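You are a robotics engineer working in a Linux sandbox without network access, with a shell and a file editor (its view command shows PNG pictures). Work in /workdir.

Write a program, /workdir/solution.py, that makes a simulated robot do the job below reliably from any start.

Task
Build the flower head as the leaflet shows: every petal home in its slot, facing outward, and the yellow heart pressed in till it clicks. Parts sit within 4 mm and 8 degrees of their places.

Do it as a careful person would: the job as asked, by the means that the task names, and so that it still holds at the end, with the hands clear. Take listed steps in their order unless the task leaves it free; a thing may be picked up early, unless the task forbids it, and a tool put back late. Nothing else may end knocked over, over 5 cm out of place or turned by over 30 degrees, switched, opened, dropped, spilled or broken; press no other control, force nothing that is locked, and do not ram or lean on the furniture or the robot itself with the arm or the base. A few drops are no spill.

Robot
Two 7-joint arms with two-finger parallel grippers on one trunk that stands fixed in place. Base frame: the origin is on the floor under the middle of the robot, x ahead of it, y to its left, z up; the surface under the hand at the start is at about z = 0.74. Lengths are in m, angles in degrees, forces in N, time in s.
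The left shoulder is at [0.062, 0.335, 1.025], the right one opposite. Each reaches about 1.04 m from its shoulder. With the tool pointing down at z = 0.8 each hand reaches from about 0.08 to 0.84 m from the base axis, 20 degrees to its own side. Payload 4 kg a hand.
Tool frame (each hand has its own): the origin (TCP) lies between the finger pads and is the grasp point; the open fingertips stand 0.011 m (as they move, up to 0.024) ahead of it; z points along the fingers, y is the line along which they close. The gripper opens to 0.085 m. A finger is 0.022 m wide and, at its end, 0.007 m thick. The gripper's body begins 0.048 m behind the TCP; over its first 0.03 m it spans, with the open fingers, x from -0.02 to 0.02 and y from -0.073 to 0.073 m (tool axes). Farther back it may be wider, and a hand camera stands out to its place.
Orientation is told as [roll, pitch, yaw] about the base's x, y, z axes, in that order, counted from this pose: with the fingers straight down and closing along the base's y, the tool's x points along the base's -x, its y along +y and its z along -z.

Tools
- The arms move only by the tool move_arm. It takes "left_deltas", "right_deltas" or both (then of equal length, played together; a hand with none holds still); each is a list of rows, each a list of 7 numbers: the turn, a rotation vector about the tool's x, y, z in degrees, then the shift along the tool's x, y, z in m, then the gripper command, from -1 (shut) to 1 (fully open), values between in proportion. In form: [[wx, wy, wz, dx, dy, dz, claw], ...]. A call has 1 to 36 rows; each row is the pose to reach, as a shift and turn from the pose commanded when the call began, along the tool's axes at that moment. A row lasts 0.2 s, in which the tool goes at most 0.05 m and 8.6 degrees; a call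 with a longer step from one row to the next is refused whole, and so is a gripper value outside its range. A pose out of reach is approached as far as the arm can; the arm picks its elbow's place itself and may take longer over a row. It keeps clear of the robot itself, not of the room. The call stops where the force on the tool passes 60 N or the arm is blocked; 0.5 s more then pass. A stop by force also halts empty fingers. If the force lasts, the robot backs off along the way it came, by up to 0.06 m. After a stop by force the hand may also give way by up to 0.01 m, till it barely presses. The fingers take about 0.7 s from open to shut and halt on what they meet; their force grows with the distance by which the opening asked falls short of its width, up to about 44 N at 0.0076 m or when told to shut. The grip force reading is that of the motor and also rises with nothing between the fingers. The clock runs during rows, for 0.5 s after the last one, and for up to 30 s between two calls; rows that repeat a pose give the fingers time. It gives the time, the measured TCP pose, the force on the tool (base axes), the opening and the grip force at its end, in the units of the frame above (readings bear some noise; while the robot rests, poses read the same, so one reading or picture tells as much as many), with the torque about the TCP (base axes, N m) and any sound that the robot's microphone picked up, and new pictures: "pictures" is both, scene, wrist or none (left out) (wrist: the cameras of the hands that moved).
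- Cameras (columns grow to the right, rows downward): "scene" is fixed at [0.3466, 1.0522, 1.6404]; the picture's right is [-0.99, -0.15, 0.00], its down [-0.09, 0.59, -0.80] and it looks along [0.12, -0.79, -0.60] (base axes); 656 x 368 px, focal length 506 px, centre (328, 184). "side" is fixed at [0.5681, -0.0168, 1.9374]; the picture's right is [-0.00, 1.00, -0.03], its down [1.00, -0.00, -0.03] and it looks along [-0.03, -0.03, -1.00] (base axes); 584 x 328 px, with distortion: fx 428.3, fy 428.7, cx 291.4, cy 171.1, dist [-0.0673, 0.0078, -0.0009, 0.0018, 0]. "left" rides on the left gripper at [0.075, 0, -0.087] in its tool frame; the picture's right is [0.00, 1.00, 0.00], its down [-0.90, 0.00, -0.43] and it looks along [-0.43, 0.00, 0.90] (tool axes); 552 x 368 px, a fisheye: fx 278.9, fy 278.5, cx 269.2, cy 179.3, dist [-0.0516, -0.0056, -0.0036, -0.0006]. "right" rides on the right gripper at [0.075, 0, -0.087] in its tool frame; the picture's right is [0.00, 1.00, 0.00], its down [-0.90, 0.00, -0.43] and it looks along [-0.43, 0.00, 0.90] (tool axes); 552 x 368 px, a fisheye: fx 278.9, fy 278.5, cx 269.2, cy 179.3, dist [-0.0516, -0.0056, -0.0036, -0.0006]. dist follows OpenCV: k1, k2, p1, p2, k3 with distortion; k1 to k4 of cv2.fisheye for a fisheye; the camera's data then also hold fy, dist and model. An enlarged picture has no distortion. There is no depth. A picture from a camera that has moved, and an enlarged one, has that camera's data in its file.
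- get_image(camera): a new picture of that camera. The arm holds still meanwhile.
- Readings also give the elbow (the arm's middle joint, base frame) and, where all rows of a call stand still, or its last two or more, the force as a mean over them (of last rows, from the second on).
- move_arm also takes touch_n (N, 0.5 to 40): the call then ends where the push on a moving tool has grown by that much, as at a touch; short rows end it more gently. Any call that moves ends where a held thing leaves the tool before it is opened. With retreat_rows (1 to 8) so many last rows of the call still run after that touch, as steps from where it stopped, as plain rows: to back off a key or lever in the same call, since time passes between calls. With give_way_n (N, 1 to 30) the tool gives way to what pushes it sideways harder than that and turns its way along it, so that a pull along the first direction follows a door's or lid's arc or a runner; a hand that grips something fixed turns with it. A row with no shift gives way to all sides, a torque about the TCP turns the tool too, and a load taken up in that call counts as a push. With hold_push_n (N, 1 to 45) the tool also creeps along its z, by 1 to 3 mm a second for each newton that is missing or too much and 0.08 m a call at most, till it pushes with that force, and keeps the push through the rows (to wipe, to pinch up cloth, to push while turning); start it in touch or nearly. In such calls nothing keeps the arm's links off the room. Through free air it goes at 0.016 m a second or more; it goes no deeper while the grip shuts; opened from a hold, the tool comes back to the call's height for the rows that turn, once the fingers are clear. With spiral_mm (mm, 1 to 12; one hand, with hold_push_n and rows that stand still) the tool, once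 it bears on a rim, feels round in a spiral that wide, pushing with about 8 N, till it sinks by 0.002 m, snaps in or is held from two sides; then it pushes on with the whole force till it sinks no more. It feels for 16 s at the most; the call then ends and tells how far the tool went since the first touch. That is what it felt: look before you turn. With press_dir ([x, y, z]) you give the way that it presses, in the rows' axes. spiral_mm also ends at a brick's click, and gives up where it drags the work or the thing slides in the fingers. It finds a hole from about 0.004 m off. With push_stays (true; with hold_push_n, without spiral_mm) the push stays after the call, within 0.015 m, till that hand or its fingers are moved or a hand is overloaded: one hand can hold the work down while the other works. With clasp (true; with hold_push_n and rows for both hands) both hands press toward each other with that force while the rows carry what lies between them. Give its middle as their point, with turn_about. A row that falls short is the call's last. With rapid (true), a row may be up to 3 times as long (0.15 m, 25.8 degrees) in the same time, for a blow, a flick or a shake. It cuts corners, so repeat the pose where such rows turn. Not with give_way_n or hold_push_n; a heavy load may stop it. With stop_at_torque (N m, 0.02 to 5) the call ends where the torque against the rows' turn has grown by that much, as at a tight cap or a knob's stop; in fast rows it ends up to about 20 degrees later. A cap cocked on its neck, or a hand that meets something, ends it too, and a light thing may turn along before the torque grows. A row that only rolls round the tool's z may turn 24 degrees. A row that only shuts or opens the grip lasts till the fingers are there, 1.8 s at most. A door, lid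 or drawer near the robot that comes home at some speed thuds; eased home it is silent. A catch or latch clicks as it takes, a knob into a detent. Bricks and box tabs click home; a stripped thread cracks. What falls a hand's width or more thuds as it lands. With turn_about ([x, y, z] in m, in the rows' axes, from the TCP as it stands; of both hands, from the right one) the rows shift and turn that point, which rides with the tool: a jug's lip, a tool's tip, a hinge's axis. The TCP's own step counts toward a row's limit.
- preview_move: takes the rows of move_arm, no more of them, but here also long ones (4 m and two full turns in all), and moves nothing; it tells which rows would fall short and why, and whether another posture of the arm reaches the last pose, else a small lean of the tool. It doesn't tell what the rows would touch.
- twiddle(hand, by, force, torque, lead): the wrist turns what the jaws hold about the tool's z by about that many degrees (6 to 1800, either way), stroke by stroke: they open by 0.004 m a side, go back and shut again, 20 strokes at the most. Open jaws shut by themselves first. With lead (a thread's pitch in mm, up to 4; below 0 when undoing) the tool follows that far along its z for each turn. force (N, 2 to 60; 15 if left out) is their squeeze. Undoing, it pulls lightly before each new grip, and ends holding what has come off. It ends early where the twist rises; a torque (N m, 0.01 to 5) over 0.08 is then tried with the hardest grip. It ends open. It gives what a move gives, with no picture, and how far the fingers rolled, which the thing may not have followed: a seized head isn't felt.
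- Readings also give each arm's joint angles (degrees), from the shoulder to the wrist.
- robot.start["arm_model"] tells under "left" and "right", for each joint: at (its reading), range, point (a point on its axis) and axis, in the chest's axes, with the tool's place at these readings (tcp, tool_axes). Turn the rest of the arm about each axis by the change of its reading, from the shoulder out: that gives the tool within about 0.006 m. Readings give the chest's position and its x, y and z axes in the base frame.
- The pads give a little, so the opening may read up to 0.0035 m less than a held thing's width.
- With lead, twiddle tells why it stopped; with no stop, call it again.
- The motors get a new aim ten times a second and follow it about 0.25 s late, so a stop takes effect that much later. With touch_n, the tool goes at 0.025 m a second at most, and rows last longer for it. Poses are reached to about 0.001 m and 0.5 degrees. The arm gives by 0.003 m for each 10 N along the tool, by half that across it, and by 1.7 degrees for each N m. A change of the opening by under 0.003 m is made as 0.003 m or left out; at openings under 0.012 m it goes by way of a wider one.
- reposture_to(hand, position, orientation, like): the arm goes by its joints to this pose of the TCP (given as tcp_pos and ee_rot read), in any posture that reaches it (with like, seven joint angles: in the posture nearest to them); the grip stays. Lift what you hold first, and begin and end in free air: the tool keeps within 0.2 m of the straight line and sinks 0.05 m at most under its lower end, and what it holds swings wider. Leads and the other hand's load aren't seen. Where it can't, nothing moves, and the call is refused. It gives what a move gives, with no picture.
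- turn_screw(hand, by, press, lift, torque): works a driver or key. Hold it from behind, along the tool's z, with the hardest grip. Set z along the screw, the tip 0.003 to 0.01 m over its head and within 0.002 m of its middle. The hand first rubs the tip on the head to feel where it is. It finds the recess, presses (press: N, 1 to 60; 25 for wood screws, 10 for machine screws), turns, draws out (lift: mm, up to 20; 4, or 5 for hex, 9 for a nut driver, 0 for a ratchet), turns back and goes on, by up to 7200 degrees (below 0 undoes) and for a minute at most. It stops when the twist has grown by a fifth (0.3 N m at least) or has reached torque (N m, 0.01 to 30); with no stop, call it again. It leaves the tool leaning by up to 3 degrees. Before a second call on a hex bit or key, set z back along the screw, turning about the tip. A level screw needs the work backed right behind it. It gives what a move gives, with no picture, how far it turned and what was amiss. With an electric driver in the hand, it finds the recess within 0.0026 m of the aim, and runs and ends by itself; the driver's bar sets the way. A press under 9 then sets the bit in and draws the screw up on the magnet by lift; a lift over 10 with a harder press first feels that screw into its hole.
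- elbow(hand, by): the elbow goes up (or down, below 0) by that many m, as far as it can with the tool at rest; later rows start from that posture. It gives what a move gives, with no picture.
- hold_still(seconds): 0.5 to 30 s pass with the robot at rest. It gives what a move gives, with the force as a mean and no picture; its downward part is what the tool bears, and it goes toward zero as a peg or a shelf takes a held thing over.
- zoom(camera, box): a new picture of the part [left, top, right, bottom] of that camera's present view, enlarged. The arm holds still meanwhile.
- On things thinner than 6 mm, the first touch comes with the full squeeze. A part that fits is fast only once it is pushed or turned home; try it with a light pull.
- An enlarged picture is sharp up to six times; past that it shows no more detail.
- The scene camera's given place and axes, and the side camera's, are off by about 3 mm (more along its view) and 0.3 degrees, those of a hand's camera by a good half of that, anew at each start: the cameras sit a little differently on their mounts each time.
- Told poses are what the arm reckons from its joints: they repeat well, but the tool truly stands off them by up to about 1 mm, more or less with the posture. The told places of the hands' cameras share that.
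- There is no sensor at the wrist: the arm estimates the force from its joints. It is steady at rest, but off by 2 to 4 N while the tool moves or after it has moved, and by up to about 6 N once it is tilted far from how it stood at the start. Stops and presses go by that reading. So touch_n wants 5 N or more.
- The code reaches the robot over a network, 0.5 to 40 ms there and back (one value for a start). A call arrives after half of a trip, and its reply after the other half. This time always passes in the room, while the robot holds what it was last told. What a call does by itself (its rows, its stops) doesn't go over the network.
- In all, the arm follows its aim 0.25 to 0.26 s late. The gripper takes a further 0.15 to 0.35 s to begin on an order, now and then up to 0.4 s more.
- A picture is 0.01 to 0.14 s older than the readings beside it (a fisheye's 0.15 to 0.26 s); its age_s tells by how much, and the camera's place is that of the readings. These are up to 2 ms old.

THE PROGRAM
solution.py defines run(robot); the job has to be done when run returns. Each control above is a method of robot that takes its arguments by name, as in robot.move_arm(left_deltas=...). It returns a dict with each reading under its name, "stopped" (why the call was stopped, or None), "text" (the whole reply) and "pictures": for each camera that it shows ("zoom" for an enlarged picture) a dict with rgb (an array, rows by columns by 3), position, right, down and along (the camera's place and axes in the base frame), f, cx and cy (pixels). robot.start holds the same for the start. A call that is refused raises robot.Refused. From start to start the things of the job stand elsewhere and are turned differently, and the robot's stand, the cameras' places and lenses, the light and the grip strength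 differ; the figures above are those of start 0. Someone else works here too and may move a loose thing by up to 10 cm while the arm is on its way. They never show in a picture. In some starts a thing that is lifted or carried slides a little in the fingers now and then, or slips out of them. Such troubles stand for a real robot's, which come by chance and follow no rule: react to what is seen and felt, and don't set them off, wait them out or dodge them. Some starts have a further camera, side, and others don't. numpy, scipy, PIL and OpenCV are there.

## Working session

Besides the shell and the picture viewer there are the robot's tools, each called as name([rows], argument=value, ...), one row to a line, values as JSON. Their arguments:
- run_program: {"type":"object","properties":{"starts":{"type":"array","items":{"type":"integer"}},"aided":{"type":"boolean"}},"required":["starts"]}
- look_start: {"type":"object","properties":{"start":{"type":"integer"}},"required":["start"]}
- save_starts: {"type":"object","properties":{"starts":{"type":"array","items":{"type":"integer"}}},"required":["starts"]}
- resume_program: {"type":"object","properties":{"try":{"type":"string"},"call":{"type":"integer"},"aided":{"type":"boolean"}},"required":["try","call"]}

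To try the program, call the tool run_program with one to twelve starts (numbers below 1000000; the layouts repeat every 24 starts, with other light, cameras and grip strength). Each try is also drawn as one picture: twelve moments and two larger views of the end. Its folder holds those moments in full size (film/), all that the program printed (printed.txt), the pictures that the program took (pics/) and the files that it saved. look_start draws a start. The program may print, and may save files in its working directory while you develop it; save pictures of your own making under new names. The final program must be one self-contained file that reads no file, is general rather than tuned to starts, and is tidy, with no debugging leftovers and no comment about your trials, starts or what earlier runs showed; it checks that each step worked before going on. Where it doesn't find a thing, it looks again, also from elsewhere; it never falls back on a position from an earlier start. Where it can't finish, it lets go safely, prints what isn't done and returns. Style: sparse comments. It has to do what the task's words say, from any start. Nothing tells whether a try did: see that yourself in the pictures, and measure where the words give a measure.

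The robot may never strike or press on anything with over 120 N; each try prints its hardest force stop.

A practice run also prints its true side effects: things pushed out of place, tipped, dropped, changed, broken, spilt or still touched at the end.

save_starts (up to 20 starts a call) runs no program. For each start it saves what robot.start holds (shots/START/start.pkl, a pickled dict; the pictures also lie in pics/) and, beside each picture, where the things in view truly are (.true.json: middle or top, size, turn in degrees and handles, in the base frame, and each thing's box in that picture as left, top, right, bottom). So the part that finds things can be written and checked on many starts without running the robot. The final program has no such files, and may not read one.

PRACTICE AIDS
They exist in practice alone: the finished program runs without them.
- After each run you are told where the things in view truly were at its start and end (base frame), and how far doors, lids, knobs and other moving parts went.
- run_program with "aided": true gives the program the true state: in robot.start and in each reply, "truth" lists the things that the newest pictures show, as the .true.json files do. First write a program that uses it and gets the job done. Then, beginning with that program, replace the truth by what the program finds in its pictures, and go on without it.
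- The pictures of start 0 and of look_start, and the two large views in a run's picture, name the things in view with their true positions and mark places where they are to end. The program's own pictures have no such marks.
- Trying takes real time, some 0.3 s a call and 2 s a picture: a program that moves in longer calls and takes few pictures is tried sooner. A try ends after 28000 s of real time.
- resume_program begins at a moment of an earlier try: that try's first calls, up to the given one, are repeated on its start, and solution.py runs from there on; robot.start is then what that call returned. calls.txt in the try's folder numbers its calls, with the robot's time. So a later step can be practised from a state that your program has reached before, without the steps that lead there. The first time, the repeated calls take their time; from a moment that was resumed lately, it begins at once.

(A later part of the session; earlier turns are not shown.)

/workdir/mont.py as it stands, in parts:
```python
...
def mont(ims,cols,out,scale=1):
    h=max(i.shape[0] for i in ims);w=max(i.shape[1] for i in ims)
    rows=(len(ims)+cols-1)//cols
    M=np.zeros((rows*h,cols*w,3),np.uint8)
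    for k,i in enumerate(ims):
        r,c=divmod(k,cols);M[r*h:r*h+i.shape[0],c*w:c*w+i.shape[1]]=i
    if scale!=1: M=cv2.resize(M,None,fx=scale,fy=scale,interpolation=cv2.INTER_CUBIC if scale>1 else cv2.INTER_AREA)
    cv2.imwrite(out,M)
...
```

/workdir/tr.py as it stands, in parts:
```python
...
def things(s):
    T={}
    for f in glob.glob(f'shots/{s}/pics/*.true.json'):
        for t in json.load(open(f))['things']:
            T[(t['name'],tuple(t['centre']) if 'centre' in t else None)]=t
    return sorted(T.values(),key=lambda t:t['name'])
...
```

```bash
cd /workdir && cat src/d_arms.py src/e_plans.py dev.py t3.py t5.py
```

```text
# ---------------------------------------------------------------- arms

UPPER_ARM, FOREARM, HAND = 0.4208, 0.3143, 0.3095
JOINT_LOW = np.array([-175, -126, -175, 2, -175, -117, -175.0])
JOINT_HIGH = np.array([175, 126, 175, 145, 175, 117, 175.0])
DOWN = turn("y", 180)
CAMERA = shift(0.075, 0, -0.087) @ turn("YZ", -25.42, 90)
OPEN, FINGERTIP = 0.085, 0.0235
HAND_BALLS = np.array([[0, 0, -0.015, 0.05], [0, 0, -0.07, 0.075], [0.08, 0, -0.1, 0.03],
                       [0.012, 0, -0.15, 0.07], [0, 0, -0.21, 0.05], [0, 0, -0.26, 0.05]])
POSTS = np.array([[x, y, z, 0.05] for x, y, top in ((0.06, 0.33, 1), (0.06, -0.33, 1), (-0.03, 0, 2))
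                  for z in np.arange(0.72, top, 0.05)])


def zyz(axes):
    return np.degrees(np.c_[np.arctan2(axes[:, 1, 2], axes[:, 0, 2]),
                            np.arccos(np.clip(axes[:, 2, 2], -1, 1)),
                            np.arctan2(axes[:, 2, 1], -axes[:, 2, 0])])


def ball_gap(a, b):
    return (norm(a[:, None, :3] - b[:, :3], axis=2) - a[:, 3:] - b[:, 3]).min()


class Arm:
    """Kinematics and present state of one arm."""

    def __init__(self, name, start):
        self.name, self.side = name, 1 if name == "left" else -1
        self.shoulder = np.array([0.06, 0.33 * self.side, 1.025])
        self.signs = np.array([-self.side, 1, self.side, 1, self.side, 1, self.side])
        self.lens, self.mount = start["pictures"][name], np.eye(4)
        self.read(start)
        self.aim, self.opening = self.tool, OPEN
        self.held = self.in_hand = None

    def read(self, reply):
        position, angles, self.width, force, joints = (reply[f"{self.name}_{key}"] for key in (
            "tcp_pos", "ee_rot", "grip_width", "ft_force", "joint angles"))
        self.tool = shift(*position) @ turn("xyz", *angles) @ DOWN
        self.force, self.joints = np.array(force), np.array(joints)

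    def forward(self, joints):
        """The tool's pose, and balls (x, y, z, radius) round the links and the hand."""
        angles = joints * self.signs
        upper = turn("ZYZ", *angles[:3])
        fore = upper @ turn("y", angles[3])
        tool = fore @ turn("ZYZ", *angles[4:6], angles[6] + 180)
        elbow = self.shoulder + UPPER_ARM * upper[:3, 2]
        wrist = elbow + FOREARM * fore[:3, 2]
        tool[:3, 3] = wrist + HAND * tool[:3, 2]
        links = np.r_[np.linspace(self.shoulder, elbow, 8)[3:-1], np.linspace(elbow, wrist, 7)]
        return tool, np.r_[np.c_[links, np.full(len(links), 0.058)],
                           np.c_[apply(tool, HAND_BALLS[:, :3]), HAND_BALLS[:, 3]]]

    def postures(self, tool):
        """Joint angles all round the elbow's circle, each with a cost; None out of reach."""
        wrist = tool[:3, 3] - HAND * tool[:3, 2]
        span = norm(wrist - self.shoulder)
        if not 0.26 < span < UPPER_ARM + FOREARM - 0.012:
            return None
        axis = (wrist - self.shoulder) / span
        along = (span ** 2 + UPPER_ARM ** 2 - FOREARM ** 2) / (2 * span)
        up = unit(UP - axis * axis[2])
        swivel = np.radians(np.arange(-70, 71, 7))[:, None]
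        upper = along * axis + np.sqrt(UPPER_ARM ** 2 - along ** 2) * (
            np.cos(swivel) * up + np.sin(swivel) * np.cross(up, axis))
        upper, fore = upper / UPPER_ARM, (span * axis - upper) / FOREARM
        hinge = unit(np.cross(upper, fore))
        first = zyz(np.stack([np.cross(hinge, upper), hinge, upper], 2))
        last = zyz(np.stack([np.cross(hinge, fore), hinge, fore], 1) @ tool[:3, :3] * [-1, -1, 1])
        bend = np.degrees(np.arccos((upper * fore).sum(1)))
        joints = np.concatenate([np.c_[shoulder, bend, last]
                                 for shoulder in (first, first * [1, -1, 1] + [180, 0, 180])])
        joints = (joints * self.signs + 180) % 360 - 180
        margin = np.minimum(joints - JOINT_LOW, JOINT_HIGH - joints)
        cost = ((np.maximum(0, 22 - margin) ** 2).sum(1) / 150 + np.tile(swivel[:, 0], 2) ** 2 / 2
                + np.maximum(0, 18 - np.abs(joints[:, [1, 5]])).sum(1) / 12
                + (np.abs(joints[:, [0, 2, 4]] / 130) ** 4).sum(1) + 0.3 * (joints[:, 1] < 0)
                + np.maximum(0, span - 0.7) * 40)
        return joints, np.where(margin.min(1) < 6, np.inf, cost)

    def reach(self, *tools):
        """Cost and joint angles of the posture at the first pose that serves all the poses."""
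        options = [self.postures(tool) for tool in tools]
        if any(option is None for option in options):
            return np.inf, None
        joints = options[0][0]
        costs = np.max([np.where(np.abs(q - joints).max(1) < 60, c, np.inf) for q, c in options], 0)
        best = np.argmin(costs + np.abs(joints - self.joints)[:, :6].max(1) / 300)
        if any(ball_gap(self.forward(q[best])[1], POSTS) < 0.03 for q, _ in options):
            return np.inf, None
        return costs[best], joints[best]


def gaps(tool, opening, cloud, offsets=np.zeros((1, 3)), enough=0.008):
    """The room between gripper and points, for each shift of the tool along its own axes."""
    centres, halves, axes = gripper_boxes(opening)
    low, high = offsets.min(0), offsets.max(0)
    local = (cloud - tool[:3, 3]) @ tool[:3, :3]
    local = local[((local > low - [0.06, 0.095, 0.36] - enough)
                   & (local < high + [0.105, 0.095, 0.025] + enough)).all(1)]
    room = np.full(len(offsets), enough)
    for centre, half, frame in zip(centres, halves, axes) if len(local) else ():
        points, shifts = (local - centre) @ frame, offsets @ frame
        points = points[((points > shifts.min(0) - half - enough)
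                         & (points < shifts.max(0) + half + enough)).all(1)]
        if len(points):
            outside = np.maximum.reduce([np.abs(points[:, k] - shifts[:, k:k + 1]) - half[k]
                                         for k in range(3)])
            room = np.minimum(room, outside.min(1))
    return room


def swept_gaps(tool, opening, cloud, offsets, way):
    """The least room along a way of further shifts."""
    return np.min([gaps(tool, opening, cloud, offsets + step) for step in way], 0)


def floor_gaps(world, tool, opening, offsets):
    corners = box_points(opening, 2).reshape(-1, 3)
    points = apply(tool, corners + offsets[:, None])
    return (points[..., 2] - world.floor(points)).min(1)


def tightness(room, least=1 * MM):
    return np.where(room < least, np.inf, (np.maximum(0, least + 3.5 * MM - room) / (2.5 * MM)) ** 2)


def tilt(tool):
    return np.degrees(np.arccos(np.clip(-tool[2, 2], -1, 1)))


def raised(tool, height):
    return moved(tool, height * UP)


def backed(tool, distance):
    return tool @ shift(z=-distance)


def facing(target, bearing, elevation, distance, off_axis):
    """The tool pose whose camera sees the target from there, off_axis degrees toward its fingers."""
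    line = shift(*target) @ turn("ZY", bearing, 90 - elevation) @ shift(z=distance)
    return line @ turn("y", -off_axis) @ DOWN @ turn("z", 180) @ shift(*-CAMERA[:3, 3])


# ---------------------------------------------------------------- planning

HOVER = 0.08
LOOK_BACK = 0.055
CARRY_Z = 0.885
HELD_WIDTH = (0.0128, 0.0128, 0.0128, 0.039)
APPROACH = [np.array([0, 0, -back]) for back in (0, 0.008, 0.018, 0.03, 0.045)]


@dataclass(eq=False)
class Grip:
    """A direction from which to take a part, with the shifts of the tool that suit it."""
    lean: float
    taken: np.ndarray  # the tool in the part's frame before the fingers shut
    settled: np.ndarray  # and once they have squared the part up
    offsets: np.ndarray
    costs: np.ndarray
    skew: bool


def grip_frame(kind, lean, spin, flip, roll, twist):
    middle = shift(z=0.03 if kind == HEART else 0.01)
    return (turn("z", spin) @ middle @ turn("y", -lean) @ DOWN @ turn("XZ", roll, twist + flip)
            @ shift(z=0.004 * (kind == HEART) - FINGERTIP))


@cache
def make_grip(kind, lean, spin, flip, roll, twist):
    taken = grip_frame(kind, lean, spin, flip, roll, twist)
    settled = grip_frame(kind, lean, spin, flip, 0, 0)
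    offsets = grid(np.arange(-8, 8.1, 2), [0], np.arange(-3, 7.6, 1.5)).reshape(-1, 3) * MM
    if kind == HEART:
        face = grid([0], [0], np.arange(23, 44)).reshape(-1, 3) * MM
        blade = np.zeros((0, 3))
    else:
        face = grid([-2, 0, 2], [0], np.arange(1, 20, 2)).reshape(-1, 3) * MM
        blade = SHAPES[kind].cloud
        blade = blade[(blade[:, 0] > 3.2 * MM) & (np.abs(blade[:, 1]) > 5.5 * MM)]
    local = apply(inv(settled), face) - offsets[:, None]
    inside = np.minimum(0.011 - np.abs(local[..., 0]), FINGERTIP - local[..., 2])
    cover = np.clip(inside / (2.5 * MM), 0, 1).mean(1)
    room = np.minimum(gaps(settled, HELD_WIDTH[kind], blade, offsets),
                      swept_gaps(taken, HELD_WIDTH[kind] + 0.012, blade, offsets, APPROACH))
    costs = (0.5 * tightness(room, 0) + 6 * np.maximum(0, 0.62 - cover)
             + np.abs(offsets[:, 0]) * 20 + (abs(roll) + abs(twist)) / 6)
    good = np.isfinite(costs) & (cover > 0.28)
    return Grip(lean, taken, settled, offsets[good], costs[good], bool(roll or twist))


@dataclass
class Taking:
    arm: Arm
    part: Thing
    grip: Grip
    tool: np.ndarray
    opening: float
    costs: np.ndarray  # for each of the grip's offsets
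    way_in: list  # shifts along the base's axes, from the hover down to the place to look from
    way_out: list

    def best_tool(self):
        return self.tool @ shift(*self.grip.offsets[self.costs.argmin()])


@dataclass
class Plan:
    cost: float
    taking: Taking
    direct: bool


class Planner:
    """Chooses hand, grip and destination in a given world."""

    def __init__(self, world, arms, failures, bold=False):
        self.world, self.arms, self.failures, self.bold = world, arms, failures, bold
        self.fixed = world.fixed_cloud()
        self.firm = np.concatenate([self.fixed, world.hub.cloud,
                                    *(thing.cloud for thing in world.seated.values())])
        self.spots = {}

    def cloud(self, without):
        loose = [] if self.bold else [t.cloud for t in self.world.loose if t is not without]
        return np.concatenate([self.firm, *loose])

    def later(self, part):
        """The planner for the time when only one seat is left for that part."""
        world = copy(self.world)
        world.loose = [t for t in world.loose if t.kind >= part.kind]
        world.seated = {(kind, index): Thing(kind, world.seat_pose(kind, index), True)
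                        for kind in range(part.kind + 1) for index in range(RINGS[kind][0])}
        del world.seated[part.kind, self.world.free_seats(part.kind)[0]]
        return Planner(world, self.arms, self.failures)

    def grips(self, part, direct, skew):
        upright = part.kind == HEART and abs(part.pose[2, 2]) > 0.9
        leans = range(-10, 51, 10) if direct else range(-180, 180, 15)
        spins = range(0, 360, 30) if upright else [0]
        flips = [0] if direct or upright else [0, 180]
        skews = ((15, 0), (-15, 0), (28, 0), (-28, 0), (0, 20), (0, -20)) if skew else [(0, 0)]
        for lean, spin, flip, (roll, twist) in product(leans, spins, flips, skews):
            key = part.kind, lean, spin, flip, roll, twist
            if tilt(part.pose @ grip_frame(*key)) < 66 and len(make_grip(*key).offsets):
                yield make_grip(*key)

    def takings(self, part, grips, arms=None):
        cloud = self.cloud(part)
        cloud = cloud[norm(cloud - part.middle, axis=1) < 0.55]
        near = cKDTree(cloud[norm(cloud - part.middle, axis=1) < 0.25])
        body = part.cloud[part.shape.cloud[:, 2] > 0] if part.sunk else part.cloud
        for grip in grips:
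            tool, width = part.pose @ grip.taken, HELD_WIDTH[part.kind]
            back = -tool[:3, 2]
            free = UP * (0.022 if part.sunk else 0.008)
            for detour in (0, 0.06, 0.12):
                look = back * LOOK_BACK
                corner = back * max(LOOK_BACK, detour)
                way_in = [corner + UP * max(0, CARRY_Z - tool[2, 3] - corner[2]), corner, look]
                corner = free + back * detour
                way_out = [free, corner, corner + UP * max(0.02, CARRY_Z - tool[2, 3] - corner[2])]
                costs = {arm: arm.reach(moved(tool, way_in[0]), tool, moved(tool, way_out[2]))[0]
                         for arm in arms or self.arms}
                if min(costs.values()) == np.inf:
                    break
                inward, outward = (np.linspace(way[:-1], way[1:], 6).reshape(-1, 3)
                                   for way in (np.array(way_in), np.array(way_out)))
                if (gaps(tool, 0.06, cloud, inward @ tool[:3, :3]).min() > 0.006
                        and gaps(tool, width, cloud, outward @ tool[:3, :3]).min() > 0.002
                        and near.query(body[::2] + outward[:, None],
                                       distance_upper_bound=0.01)[0].min() > 1.5 * MM):
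                    yield from self.openings(part, grip, tool, cloud, costs, way_in, way_out)
                    break

    def openings(self, part, grip, tool, cloud, reach_costs, way_in, way_out):
        width = HELD_WIDTH[part.kind]
        floor = floor_gaps(self.world, tool, width, grip.offsets)
        shut = np.minimum(floor, gaps(tool, width, cloud, grip.offsets))
        choices = []
        for spare, cost in [(0.024, 0)] if grip.skew else ((0.016, 0), (0.008, 0.7)):
            room = swept_gaps(tool, width + spare, cloud, grip.offsets, APPROACH)
            room = np.minimum(room, floor_gaps(self.world, tool, width + spare, grip.offsets))
            costs = tightness(np.minimum(shut, room)) + grip.costs + cost + (tilt(tool) / 55) ** 2
            choices.append((costs.min(), width + spare, costs))
        _, opening, costs = min(choices, key=lambda choice: choice[0])
        for arm, cost in reach_costs.items():
            cost += 2 * sum(who is arm and how is grip and norm(where - part.middle) < 0.03
                            for who, how, where in self.failures)
            if np.isfinite(cost + costs.min()):
                yield Taking(arm, part, grip, tool, opening, costs + cost, way_in, way_out)

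    def placing_costs(self, arm, kind, tool, offsets, cloud, least=1 * MM):
        """The cost of lowering the tool to that pose, letting go and backing off."""
        cost, joints = arm.reach(raised(tool, HOVER), tool, raised(backed(tool, 0.03), 0.05))
        if cost == np.inf or tilt(tool) > 66:
            return np.full(len(offsets), np.inf)
        rises = np.outer((0.012, 0.03, 0.055, HOVER), tool[2, :3])
        room = np.minimum.reduce([
            swept_gaps(tool, HELD_WIDTH[kind], cloud, offsets, rises),
            swept_gaps(tool, release_width(kind), cloud, offsets, APPROACH[:4]),
            floor_gaps(self.world, tool, release_width(kind), offsets)])
        return cost + tightness(room, least) + (tilt(tool) / 35) ** 2

    def seats(self, kind):
        if kind == HEART:
            return [(0, turn("z", spin)) for spin in range(0, 360, 24)]
        return [(index, np.eye(4)) for index in self.world.free_seats(kind)]

    def best_seat(self, arm, part, grip_pose, offsets, costs, least=1 * MM):
        """Costs over the offsets, and the index and spin, of the seat that suits the grip best."""
        cloud, best = self.cloud(part), (np.full(len(offsets), np.inf), None, None)
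        cloud = cloud[(norm(cloud - self.world.hub.middle, axis=1) < 0.5) & (cloud[:, 2] > 0.8)]
        options = []
        for index, spin in self.seats(part.kind):
            tool = self.world.seat_pose(part.kind, index) @ spin @ grip_pose
            options.append((arm.reach(tool)[0], index, spin, tool))
        for cost, index, spin, tool in sorted(options, key=lambda option: option[0])[:4]:
            if cost < np.inf:
                total = costs + self.placing_costs(arm, part.kind, tool, offsets, cloud, least)
                if total.min() < best[0].min():
                    best = total, index, spin
        return best

    def direct_plan(self, part, takings=None):
        best = None
        takings = self.takings(part, self.grips(part, True, False)) if takings is None else takings
        for taking in sorted(takings, key=lambda t: t.costs.min() + (t.grip.lean / 35) ** 2):
            grip = taking.grip
            if best and taking.costs.min() + (grip.lean / 35) ** 2 > best.cost - 0.2:
                break
            taking.costs = self.best_seat(taking.arm, part, grip.settled, grip.offsets,
                                          taking.costs)[0]
            if taking.costs.min() < (best.cost if best else np.inf):
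                best = Plan(taking.costs.min(), taking, True)
        return best

    def free_spots(self, part):
        """Places on the board where the part can lie and later be taken straight to its seat."""
        if part in self.spots:
            return self.spots[part]
        world, shape = self.world, part.shape
        rest = shift(z=BOARD_Z) @ resting(part.kind, turn("y", LYING_PITCH[part.kind]))
        body = thin(apply(rest, shape.cloud) * [1, 1, 0], 0.008)
        handle = apply(rest, [[0, 0, 0.03 if part.kind == HEART else 0.008]]) * [1, 1, 0]
        others = [t.cloud for t in world.loose if t is not part]
        flat = cKDTree(thin(np.concatenate([self.fixed, *others]) * [1, 1, 0], 3 * MM))
        places = apply(world.board, grid(*(np.arange(0.03 - half, half - 0.02, 0.015)
                                           for half in BOARD_HALF), [0]).reshape(-1, 3))[:, :2]
        places = places[norm(places - world.hub.pose[:2, 3], axis=1) > 0.165]
        options = np.c_[np.repeat(places, 12, 0), np.tile(np.arange(12) * 30, len(places))]
        room = flat.query(placed(options, handle))[0][:, 0] - 0.014
        options, room = options[room > 0.006], room[room > 0.006]
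        room = np.minimum(room, flat.query(placed(options, body))[0].min(1))
        wrists = placed(options, np.array([[0.16, 0, 0]]))[:, 0]
        spans = np.min([norm((wrists - arm.shoulder)[:, :2], axis=1) for arm in self.arms], 0)
        from_hub = norm(placed(options, handle)[:, 0, :2] - world.hub.pose[:2, 3], axis=1)
        merit = (np.minimum(room, 0.016) * 120 - np.abs(spans - 0.42) * 5
                 - np.maximum(0, 0.2 - from_hub) * 30 + 10 * np.minimum(0, room - 0.003) / MM)
        later, found = self.later(part), []
        later.world.loose = [t for t in later.world.loose if t is not part]
        for _ in range(30):
            if len(found) >= 7 or not len(merit) or merit.max() < -5:
                break
            x, y, bearing = options[merit.argmax()]
            pose = shift(x, y) @ turn("z", bearing) @ rest
            plan = later.direct_plan(Thing(part.kind, pose))
            if plan:
                found.append((plan.cost - merit.max() + 2, pose))
            merit[(norm(options[:, :2] - [x, y], axis=1) < 0.06)
                  & (np.cos(np.radians(options[:, 2] - bearing)) > 0.6)] = -np.inf
        self.spots[part] = sorted(found, key=lambda spot: spot[0])
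        return self.spots[part]

    def best_spot(self, arm, part, grip_pose, offsets, costs):
        """Costs over the offsets, the pose to let go in and the pose in which it will lie."""
        cloud, best = self.cloud(part), (np.full(len(offsets), np.inf), None, None)
        for spot_cost, rest in self.free_spots(part):
            for pitch in (0, -15, -30, 20, -45, 40, 60):
                extra = spot_cost + abs(pitch) / 15
                if costs.min() + extra >= best[0].min() or LYING_PITCH[part.kind] + pitch < 10:
                    continue
                pivot = shift(*(part.shape.middle if pitch > 0 else (0, 0, -0.015)))
                pose = rest @ pivot @ turn("y", pitch) @ inv(pivot)
                pose = raised(pose, BOARD_Z + MM - apply(pose, part.shape.cloud)[:, 2].min())
                total = costs + extra + self.placing_costs(arm, part.kind, pose @ grip_pose,
                                                           offsets, cloud)
                if total.min() < best[0].min():
                    best = total, pose, rest
        return best

    def staging_plan(self, part, takings=None):
        if takings is None:
            plans = (self.staging_plan(part, self.takings(part, self.grips(part, False, skew)))
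                     for skew in (False, True))
            return next(filter(None, plans), None)
        best = None
        for taking in sorted(takings, key=lambda t: t.costs.min())[:4 if best else 14]:
            if best and taking.costs.min() > first_cost + 1:
                break
            first_cost = first_cost if best else taking.costs.min()
            taking.costs = self.best_spot(taking.arm, part, taking.grip.settled,
                                          taking.grip.offsets, taking.costs)[0]
            if taking.costs.min() < (best.cost if best else np.inf):
                best = Plan(taking.costs.min(), taking, False)
        return best


def release_width(kind):
    return round(HELD_WIDTH[kind] + (0.007 if kind == HEART else 0.0055), 4)


import os
os.environ['OMP_NUM_THREADS']=os.environ['OPENBLAS_NUM_THREADS']='1'
import glob,pickle,time,sys,types
import numpy as np,cv2
from mont import mont
np.set_printoptions(precision=3,suppress=True,linewidth=170)
src=''.join(open(f).read() for f in sorted(glob.glob('/workdir/src/*.py')))
open('/workdir/core.py','w').write(src)
from core import *
import core
DOWNP=turn('y',180)
def toolpose(r,h): return shift(*r[h+'_tcp_pos'])@turn('xyz',*r[h+'_ee_rot'])@DOWNP
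CAM=shift(0.075,0,-0.087);CAM[:3,:3]=np.array([[0,1,0],[-0.9032,0,-0.4293],[-0.4293,0,0.9032]]).T
def load_survey(path):
    S=pickle.load(open(path,'rb'));mounts={'left':np.eye(4),'right':np.eye(4)};V={}
    for n,r in S[1:]:
        h=n.split('_')[1];v=View(list(r['pictures'].values())[0],mounts[h]);v.grippers=[(v.told@inv(CAM),0.085)];V[n]=v
    return S[0][1],V,mounts
def overlay(v,things,scale=1,clear=True):
    im=cv2.resize(v.picture['rgb'][...,::-1],None,fx=scale,fy=scale,interpolation=cv2.INTER_CUBIC)
    for t in things:
        for e in t.shape.edges:
            u=(v.project(apply(t.pose,e[:2]))+.5)*scale-.5
            if np.abs(u).max()<3000: cv2.line(im,tuple(map(int,u[0]*16)),tuple(map(int,u[1]*16)),[(255,255,0),(255,0,0),(0,0,0),(255,0,255),(0,255,255),(0,255,255)][t.kind],1,cv2.LINE_AA,4)
    if clear:
        c,_=cv2.findContours(cv2.resize(v.clear,None,fx=scale,fy=scale),cv2.RETR_LIST,cv2.CHAIN_APPROX_NONE);cv2.drawContours(im,c,-1,(0,160,255),1)
    return im
from dev import *
def truth_middle(t):
    c=np.concatenate([c for _,c in t.shape.cells]);return apply(t.pose,(c.min(0)+c.max(0))/2)
def report(w,truth,vs,verbose=False):
    for t in w.loose:
        near=[v for v in vs if v.sees(t.middle)]
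        c=truth_middle(t);k=[x for x in truth if norm(np.array(x['centre'])-c)<0.02]
        sc=w.fit_part(t,near,w.others(t),(2,));e=Rotation.from_matrix(t.pose[:3,:3]).as_euler('ZYX',degrees=True)
        err=(c-k[0]['centre'])*1000 if k else None
        if verbose or sc<0.7 or (k and (norm(err)>3.5 or k[0]['name'][:4]!=NAMES[t.kind][:4])):
            print('  ',NAMES[t.kind][:5],int(t.sunk),len(near),round(sc,2),'pale',round(paleness(t,near),2),c,e.round(),(k[0]['name'][:5],err.round(1),k[0]['yaw'],k[0]['tilt']) if k else '')
    print('  counts',[sum(t.kind==k for t in w.loose) for k in range(4)],'clutter',len(w.clutter))
if __name__=='__main__':
  for s in range(3):
    st,V,mounts=load_survey(f'runs/008_start{s}/survey.pkl');vs=[v for n,v in V.items() if n[0]=='s']
    w=World();w.board=find_board(vs);w.leaflet=find_leaflet(vs);w.hide_leaflet(vs);w.find_hub(vs)
    for h in mounts: print(w.fit_hub([v for n,v in V.items() if h in n and v.sees(w.hub.middle)],mount=mounts[h]),w.hub.pose[:3,3]*1000,difference(np.eye(4),mounts[h])*([1000]*3+[57.3]*3))
    w.find_parts(vs);report(w,st['truth'],vs)
    P=w.stand_places();d=np.array([t.pose[:3,3]-P[norm(P-t.pose[:3,3],axis=1).argmin()] for t in w.loose if t.sunk]);print('  stand off',np.median(d,0)*1000,d.std(0)*1000)
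    pickle.dump((st,w),open(f'v/world{s}.pkl','wb'))
from dev import *
print(np.abs(CAMERA-CAM).max())
for s in map(int,sys.argv[1:]):
    st,w=pickle.load(open(f'v/world{s}.pkl','rb'));arms=[Arm(h,st) for h in('left','right')]
    print([np.round(apart(a.forward(a.joints)[0],a.tool),3) for a in arms])
    P=Planner(w,arms,[])
    for t in sorted(w.loose,key=lambda t:t.kind):
        t0=time.time();L=P.later(t);p=L.direct_plan(t);t1=time.time();q=None
        if not p or p.cost>6: q=P.staging_plan(t)
        f=lambda p:p and (round(p.cost,1),p.taking.arm.name[0],p.taking.grip.lean,p.taking.grip.skew,round(tilt(p.taking.tool)),(p.taking.grip.offsets[p.taking.costs.argmin()]*1000)[::2],round(p.taking.opening,3))
        print(NAMES[t.kind][:5],int(t.sunk),t.pose[:3,3],f(p),'|',f(q),round(t1-t0,2),round(time.time()-t1,1),[round(c,1) for c,_ in P.spots.get(t,[])])
```

```bash
cd /workdir && cat solution.py lib0.py tr.py showsurvey.py mont.py; ls runs runs/008_start0 shots v | head -150; cat runs/008_start0/calls.txt | head -30
```

```text
import sys; sys.path.insert(0,'/workdir')
from lib0 import *
def run(robot):
    b=B(robot);out=[('start',robot.start)]
    def snap(h,n):
        robot.hold_still(seconds=0.5);r=robot.get_image(camera=h);out.append((n,r));return r
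    def repo(h,p,R):
        try: b.repo(h,p,R);return True
        except robot.Refused as e: print('refused',h,p,e);return False
    hub=np.array([t['centre'] for t in robot.start['truth'] if 'hub' in t['name']][0]);hub[2]=0.83
    repo('right',[0.25,-0.55,1.1],R0)
    for h,s in(('left',1),('right',-1)):
        for k,(p,r) in enumerate([((0.38,0.33,1.06),(0,0,0)),((0.55,0.50,1.06),(0,0,-90)),((0.64,0.33,1.06),(0,0,0)),((0.58,0.12,1.06),(0,0,70)),((0.45,0.05,1.08),(0,-15,0))]):
            if repo(h,[p[0],p[1]*s,p[2]],rpy2R([r[0],r[1],r[2]*s])): snap(h,f'survey_{h}_{k}')
        for k,(yaw,tilt) in enumerate([(0,0),(-90,25),(-170,0),(80,10)]):
            R=(Rot.from_euler('z',yaw*s,degrees=True)*Rot.from_euler('y',-tilt,degrees=True)).as_matrix()@R0
            a=R@[-np.sin(.26),0,np.cos(.26)];p=hub-a*(0.24+tilt*.002)-R@[0.075,0,-0.087]
            if repo(h,p,R):
                robot.hold_still(seconds=0.5);p,R=b.pose(h)
                C=R@np.array([[0,1,0],[-0.9032,0,-0.4293],[-0.4293,0,0.9032]]).T
                c=dict(robot.start['pictures'][h]);c.update(position=p+R@[0.075,0,-0.087],right=C[:,0],down=C[:,1],along=C[:,2])
                out.append((f'hub_{h}_{k}',robot.zoom(camera=h,box=[float(x) for x in zbox(c,hub,190)])))
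        repo(h,[0.45,0.3*s,1.1],R0)
        repo(h,[0.25,0.55*s,1.1],R0)
    pickle.dump(out,open('survey.pkl','wb'))
    print(b.last['time_s'])
import numpy as np, cv2, pickle, time
from scipy.spatial.transform import Rotation as Rot
R0=np.diag([-1.,1,-1])
def rpy2R(r): return Rot.from_euler('xyz',r,degrees=True).as_matrix()@R0
def R2rpy(R): return Rot.from_matrix(R@R0.T).as_euler('xyz',degrees=True)
class B:
    def __init__(s,robot):
        s.r=robot; s.last=robot.start; s.g={'left':1,'right':1}; s.n=0
    def pose(s,h): return np.array(s.last[h+'_tcp_pos']),rpy2R(s.last[h+'_ee_rot'])
    def go(s,h,p,R,g=None,step=0.04,astep=8,**kw):
        if g is not None: s.g[h]=g
        p0,Ra=s.pose(h)
        d=Ra.T@(np.array(p)-p0); w=Rot.from_matrix(Ra.T@R).as_rotvec(degrees=True)
        n=int(max(1,np.ceil(np.linalg.norm(d)/step),np.ceil(np.linalg.norm(w)/astep)))
        rows=[[*(w*k/n),*(d*k/n),s.g[h]] for k in range(1,min(n,36)+1)]
        s.last=s.r.move_arm(**{h+'_deltas':[[float(x) for x in r] for r in rows]},**kw)
        if s.last['stopped']: print('STOP',s.last['stopped'])
        if n>36: s.go(h,p,R,g,step,astep,**kw)
        return s.last
    def save(s,name,pic):
        pickle.dump(pic,open(name+'.pkl','wb')); cv2.imwrite(name+'.png',pic['rgb'][...,::-1])
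    def img(s,c,name):
        r=s.r.get_image(camera=c); s.save(name,r['pictures'][c]); return r
    def zoom(s,c,box,name):
        r=s.r.zoom(camera=c,box=[float(x) for x in box]); s.save(name,r['pictures']['zoom']); return r
def proj(c,P):
    d=np.atleast_2d(P)-c['position']; x=d@c['right'];y=d@c['down'];z=d@c['along']
    if c.get('model')=='fisheye':
        r=np.hypot(x,y);th=np.arctan2(r,z);k=c['dist'];t=th*(1+k[0]*th**2+k[1]*th**4+k[2]*th**6+k[3]*th**8)
        return np.c_[c['cx']+c['f']*t*x/np.maximum(r,1e-9),c['cy']+c['fy']*t*y/np.maximum(r,1e-9)]
    x=x/z;y=y/z
    if 'dist' in c:
        k=c['dist'];r2=x*x+y*y;q=1+k[0]*r2+k[1]*r2*r2+k[4]*r2**3
        x,y=x*q+2*k[2]*x*y+k[3]*(r2+2*x*x),y*q+k[2]*(r2+2*y*y)+2*k[3]*x*y
    return np.c_[c['cx']+c['f']*x,c['cy']+c.get('fy',c['f'])*y]
def camR(along,downhint):
    a=np.array(along,float);a/=np.linalg.norm(a)
    d=np.array(downhint,float);d-=a*(d@a);d/=np.linalg.norm(d)
    r=np.cross(d,a)
    C=np.array([[0,1,0],[-0.9032,0,-0.4293],[-0.4293,0,0.9032]]).T
    return np.c_[r,d,a]@C.T
def campose(target,along,dist,downhint):
    R=camR(along,downhint);a=np.array(along,float);a/=np.linalg.norm(a)
    return np.array(target)-a*dist-R@np.array([0.075,0,-0.087]),R
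def toolpose(target,rpy,dist,off=25.4):
    """tool pose with the target seen at 'off' degrees from tool z (toward the fingers)"""
    R=rpy2R(rpy); a=R@np.array([-np.sin(np.radians(off)),0,np.cos(np.radians(off))])
    return np.array(target)-a*dist-R@np.array([0.075,0,-0.087]),R
def zbox(c,P,w,h=None):
    h=h or w
    u=proj(c,np.array(P))[0]
    x=min(max(u[0]-w/2,0),552-w);y=min(max(u[1]-h/2,0),368-h)
    return [x,y,x+w,y+h]
L1,L2,L3=0.4208,0.3143,0.3095
LO=np.array([-175,-126,-175,2,-175,-117,-175.]);HI=np.array([175,126,175,145,175,117,175.])
def zyz(R):
    return np.stack([np.arctan2(R[:,1,2],R[:,0,2]),np.arccos(np.clip(R[:,2,2],-1,1)),np.arctan2(R[:,2,1],-R[:,2,0])],1)
def wrap(a): return (a+180)%360-180
def ik(h,p,R):
    s=1 if h=='left' else -1
    S=np.array([0.06,0.33*s,1.025]);W=p-L3*R[:,2];d=np.linalg.norm(W-S)
    if not 0.25<d<L1+L2-0.004: return np.zeros((0,7)),np.zeros((0,3))
    u=(W-S)/d;a=(d*d+L1*L1-L2*L2)/(2*d);r=np.sqrt(L1*L1-a*a)
    up=np.array([0,0,1.])-u*u[2];up/=np.linalg.norm(up);sd=np.cross(up,u)*s
    psi=np.radians(np.arange(-90,91,5))
    E=S+a*u+r*(np.outer(np.cos(psi),up)+np.outer(np.sin(psi),sd))
    z=(E-S)/L1;z2=(W-E)/L2;y=np.cross(z,z2);y/=np.linalg.norm(y,axis=1)[:,None]
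    Ru=np.stack([np.cross(y,z),y,z],2);Rf=np.stack([np.cross(y,z2),y,z2],2)
    A=np.degrees(zyz(Ru));C=np.degrees(zyz(Rf.transpose(0,2,1)@R@np.diag([-1.,-1,1])))
    q4=np.degrees(np.arccos((z*z2).sum(1)))[:,None]
    fl=lambda X:X*[1,-1,1]+[180,0,180]
    Q=np.concatenate([np.c_[a_,q4,c_] for a_ in (A,fl(A)) for c_ in (C,fl(C))])
    return wrap(Q*[-s,1,s,1,s,1,s]),np.tile(E,(4,1))
def best_q(h,p,R,q0=None):
    Q,E=ik(h,p,R)
    if not len(Q): return None,1e9
    m=np.minimum(Q-LO,HI-Q)
    c=(np.maximum(0,25-m)**2).sum(1)/100+np.maximum(0,1.25-E[:,2])*30+np.maximum(0,20-np.abs(Q[:,[1,5]])).sum(1)/10+(Q[:,1]<0)*1+(Q[:,5]<0)*2+np.abs(Q[:,2])/100
    if q0 is not None: c+=np.abs(Q-q0).max(1)/200
    c[(m.min(1)<6)|(E[:,2]<1.0)]=1e9
    i=c.argmin();return Q[i],c[i]
def _repo(s,h,p,R):
    q,c=best_q(h,np.array(p),R,np.array(s.last[h+'_joint angles']))
    s.last=s.r.reposture_to(hand=h,position=[float(x) for x in p],orientation=[float(x) for x in R2rpy(R)],like=[float(x) for x in q])
    0 and print('repo',np.round(q),c,s.last[h+'_joint angles'],np.round((s.pose(h)[0]-p)*1000,1),s.last['time_s'],s.last['stopped'])
    return s.last
B.repo=_repo
def _view(s,h,t,az,tilt,dist,name,size,off=8,zmin=0.87,roll=None):
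    a=-np.array([np.sin(np.radians(tilt))*np.cos(np.radians(az)),np.sin(np.radians(tilt))*np.sin(np.radians(az)),np.cos(np.radians(tilt))])
    best=None
    for ro in (range(0,360,15) if roll is None else [roll]):
        Ra=Rot.align_vectors([a],[[0,0,-1]])[0]*Rot.from_euler('z',ro,degrees=True)*Rot.from_euler('y',off,degrees=True)
        R=Ra.as_matrix()@R0
        p=np.array(t)-a*dist-R@[0.075,0,-0.087]
        pts=p+np.array([[x,y,z] for x in (-.03,.03) for y in (-.07,.07) for z in (0.02,-0.3)]+[[.1,0,-.08]])@R.T
        if pts[:,2].min()<zmin or (pts[:,0]>0.76).any() and pts[pts[:,0]>0.76,2].min()<1.0 and pts[:,1].min()<0.22 and pts[:,1].max()>-0.25: continue
        q,c=best_q(h,p,R); q2,c2=best_q(h,p+[0,0,max(0,0.98-p[2])],R)
        c+=c2
        if best is None or c<best[0]: best=(c,p,R)
    if best is None or best[0]>1e8: print('no view',name);return
    c,p,R=best
    p0,Ra=s.pose(h)
    if p0[2]<0.97: s.go(h,[p0[0],p0[1],0.98],Ra)
    try: s.repo(h,p+[0,0,max(0,0.98-p[2])],R)
    except s.r.Refused as e: print('refused',name,e);return
    s.go(h,p,R); s.last=s.r.hold_still(seconds=0.5)
    0 and print(name,s.last[h+'_joint angles'],np.round((s.pose(h)[0]-p)*1000,1))
    p,R=s.pose(h)
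    C=R@np.array([[0,1,0],[-0.9032,0,-0.4293],[-0.4293,0,0.9032]]).T
    c=dict(s.r.start['pictures'][h]);c.update(position=p+R@[0.075,0,-0.087],right=C[:,0],down=C[:,1],along=C[:,2])
    r=s.r.zoom(camera=h,box=[float(x) for x in zbox(c,t,279*size/dist)])
    pic=r['pictures']['zoom'];pic['tcp']=(p,R);pic['hand']=h;pic['q']=s.last[h+'_joint angles'];s.save(name,pic)
B.view=_view
import json,glob,sys
def things(s):
    T={}
    for f in glob.glob(f'shots/{s}/pics/*.true.json'):
        for t in json.load(open(f))['things']:
            T[(t['name'],tuple(t['centre']) if 'centre' in t else None)]=t
    return sorted(T.values(),key=lambda t:t['name'])
if __name__=='__main__':
  for s in sys.argv[1:]:
    print('start',s)
    for t in things(s):
        print('  ',{k:v for k,v in t.items() if k!='box'})
import pickle,sys,glob,cv2
from mont import mont
S=pickle.load(open(sys.argv[1],'rb'))
ims=[list(r['pictures'].values())[0]['rgb'][...,::-1] for n,r in S if n.startswith('survey')]
ims+=[cv2.resize(list(r['pictures'].values())[0]['rgb'][...,::-1],(368,368)) for n,r in S if n.startswith('hub')][:2]
mont(ims,3,'v/a.png')
print([(n,r['time_s']) for n,r in S])
import sys,cv2,numpy as np,pickle
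def mont(ims,cols,out,scale=1):
    h=max(i.shape[0] for i in ims);w=max(i.shape[1] for i in ims)
    rows=(len(ims)+cols-1)//cols
    M=np.zeros((rows*h,cols*w,3),np.uint8)
    for k,i in enumerate(ims):
        r,c=divmod(k,cols);M[r*h:r*h+i.shape[0],c*w:c*w+i.shape[1]]=i
    if scale!=1: M=cv2.resize(M,None,fx=scale,fy=scale,interpolation=cv2.INTER_CUBIC if scale>1 else cv2.INTER_AREA)
    cv2.imwrite(out,M)
if __name__=='__main__':
    out=sys.argv[1];cols=int(sys.argv[2]);sc=float(sys.argv[3])
    mont([cv2.imread(f) for f in sys.argv[4:]],cols,out,sc)
runs:
002_start0
003_start0
004_start0
005_start0
006_start0
007_start0
008_start0
008_start1
008_start2

runs/008_start0:
calls.txt
film
film.png
pics
printed.txt
solution.py
survey.pkl

shots:
0
1
10
11
2
3
4
5
6
7
8
9

v:
a.png
b.png
cal0.pkl
cal1.pkl
cal2.pkl
fit_big.png
fit_med.png
fit_sm.png
world0.pkl
world1.pkl
world2.pkl
1 12.3 s reposture_to
2 16.9 s reposture_to
3 17.9 s hold_still
4 17.9 s get_image
5 29.6 s reposture_to
6 30.7 s hold_still
7 30.7 s get_image
8 35.9 s reposture_to
9 36.9 s hold_still
10 36.9 s get_image
11 50.0 s reposture_to
12 51.1 s hold_still
13 51.1 s get_image
14 53.9 s reposture_to
15 54.9 s hold_still
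16 55.0 s get_image
17 57.9 s reposture_to
18 58.9 s hold_still
19 58.9 s zoom
20 71.9 s reposture_to
21 72.9 s hold_still
22 72.9 s zoom
23 76.3 s reposture_to
24 77.3 s hold_still
25 77.3 s zoom
26 83.4 s reposture_to
27 84.5 s hold_still
28 84.5 s zoom
29 91.0 s reposture_to
30 103.7 s reposture_to
```

View /workdir/start0/pics/000_scene.png

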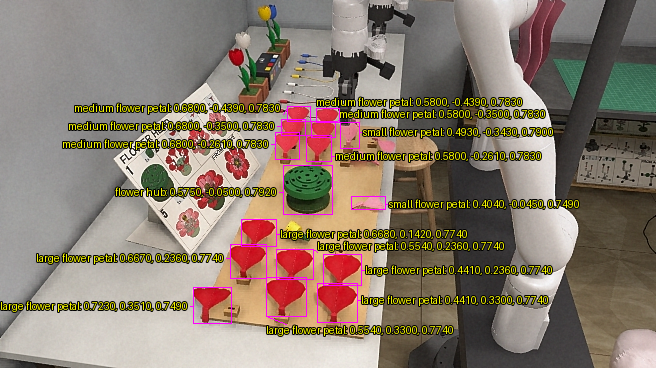

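View /workdir/start0/pics/000_side.png

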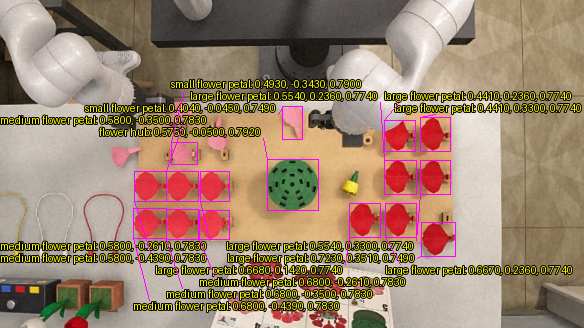

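```bash
cd /workdir && ls shots/1 shots/1/pics && python3 - <<'E'
import cv2,glob,os
from mont import mont
ims=[]
for s in range(12):
    f=glob.glob(f'shots/{s}/pics/*scene.png')[0]
    im=cv2.imread(f);cv2.putText(im,str(s),(5,25),0,1,(0,255,255),2);ims.append(im)
mont(ims,3,'v/a.png')
E
python3 - <<'E'
import sys; sys.path.insert(0,'/workdir')
import os; os.chdir('/workdir')
from tr import things
for s in range(12):
    T=things(s)
    print(s,[(t['name'][:5],[round(x,3) for x in t['centre']],t.get('yaw'),t.get('tilt')) for t in T if 'hub' in t['name'] or (t.get('tilt') or 0)>10])
E
```

```text
shots/1:
pics
start.pkl

shots/1/pics:
000_left.json
000_left.png
000_left.true.json
000_right.json
000_right.png
000_right.true.json
000_scene.json
000_scene.png
000_scene.true.json
000_side.json
000_side.png
000_side.true.json
0 [('flowe', [0.575, -0.05, 0.792], -90.0, 0), ('large', [0.723, 0.351, 0.749], -87.0, 25), ('small', [0.404, -0.045, 0.749], -163.0, 65)]
1 [('flowe', [0.468, 0.085, 0.792], -167.0, 0), ('large', [0.338, 0.51, 0.745], 5.0, 33), ('mediu', [0.788, -0.277, 0.742], -32.0, 47), ('small', [0.275, -0.394, 0.747], -101.0, 67), ('small', [0.267, -0.122, 0.747], -119.0, 67)]
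2 [('flowe', [0.402, 0.077, 0.792], 55.0, 0), ('large', [0.744, 0.291, 0.744], -8.0, 31), ('mediu', [0.311, -0.098, 0.747], -22.0, 42), ('small', [0.419, -0.134, 0.751], -163.0, 62), ('small', [0.278, -0.241, 0.747], 131.0, 67)]
3 [('flowe', [0.594, 0.0, 0.792], 134.0, 0), ('large', [0.502, 0.409, 0.744], 171.0, 31), ('large', [0.769, 0.379, 0.754], -149.0, 20), ('mediu', [0.584, -0.548, 0.742], -96.0, 47), ('small', [0.723, -0.495, 0.747], -32.0, 67)]
4 [('flowe', [0.466, -0.062, 0.792], -131.0, 0), ('large', [0.481, 0.363, 0.758], -103.0, 13), ('large', [0.872, 0.264, 0.744], 57.0, 31), ('small', [0.567, -0.279, 0.751], -26.0, 62), ('small', [0.634, -0.14, 0.751], 64.0, 62)]
5 [('flowe', [0.482, 0.039, 0.792], -17.0, 0), ('large', [0.69, 0.406, 0.744], -61.0, 31), ('small', [0.347, -0.093, 0.749], -177.0, 65), ('small', [0.409, -0.485, 0.747], -95.0, 67)]
6 [('flowe', [0.483, 0.104, 0.792], -134.0, 0), ('large', [0.785, 0.373, 0.744], -3.0, 31), ('mediu', [0.753, -0.255, 0.742], -97.0, 47), ('small', [0.33, -0.319, 0.747], -101.0, 67)]
7 [('flowe', [0.584, 0.031, 0.792], 29.0, 0), ('large', [0.419, 0.408, 0.75], -97.0, 29), ('small', [0.397, -0.185, 0.749], -80.0, 70), ('small', [0.532, -0.171, 0.759], -4.0, 52)]
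8 [('flowe', [0.522, -0.005, 0.792], -15.0, 0), ('mediu', [0.778, -0.359, 0.743], 63.0, 48)]
9 [('flowe', [0.455, 0.149, 0.792], -99.0, 0), ('large', [0.769, 0.386, 0.744], -60.0, 31), ('mediu', [0.655, -0.293, 0.742], 87.0, 48), ('small', [0.281, 0.171, 0.747], 123.0, 67), ('small', [0.319, -0.358, 0.747], -99.0, 67)]
10 [('flowe', [0.63, 0.05, 0.792], -90.0, 0), ('small', [0.631, 0.206, 0.751], 45.0, 62), ('small', [0.409, -0.248, 0.764], -99.0, 90)]
11 [('flowe', [0.418, 0.061, 0.792], -82.0, 0), ('large', [0.387, 0.448, 0.748], -19.0, 39), ('small', [0.371, -0.07, 0.751], 75.0, 62), ('small', [0.481, -0.242, 0.755], -48.0, 64)]
```

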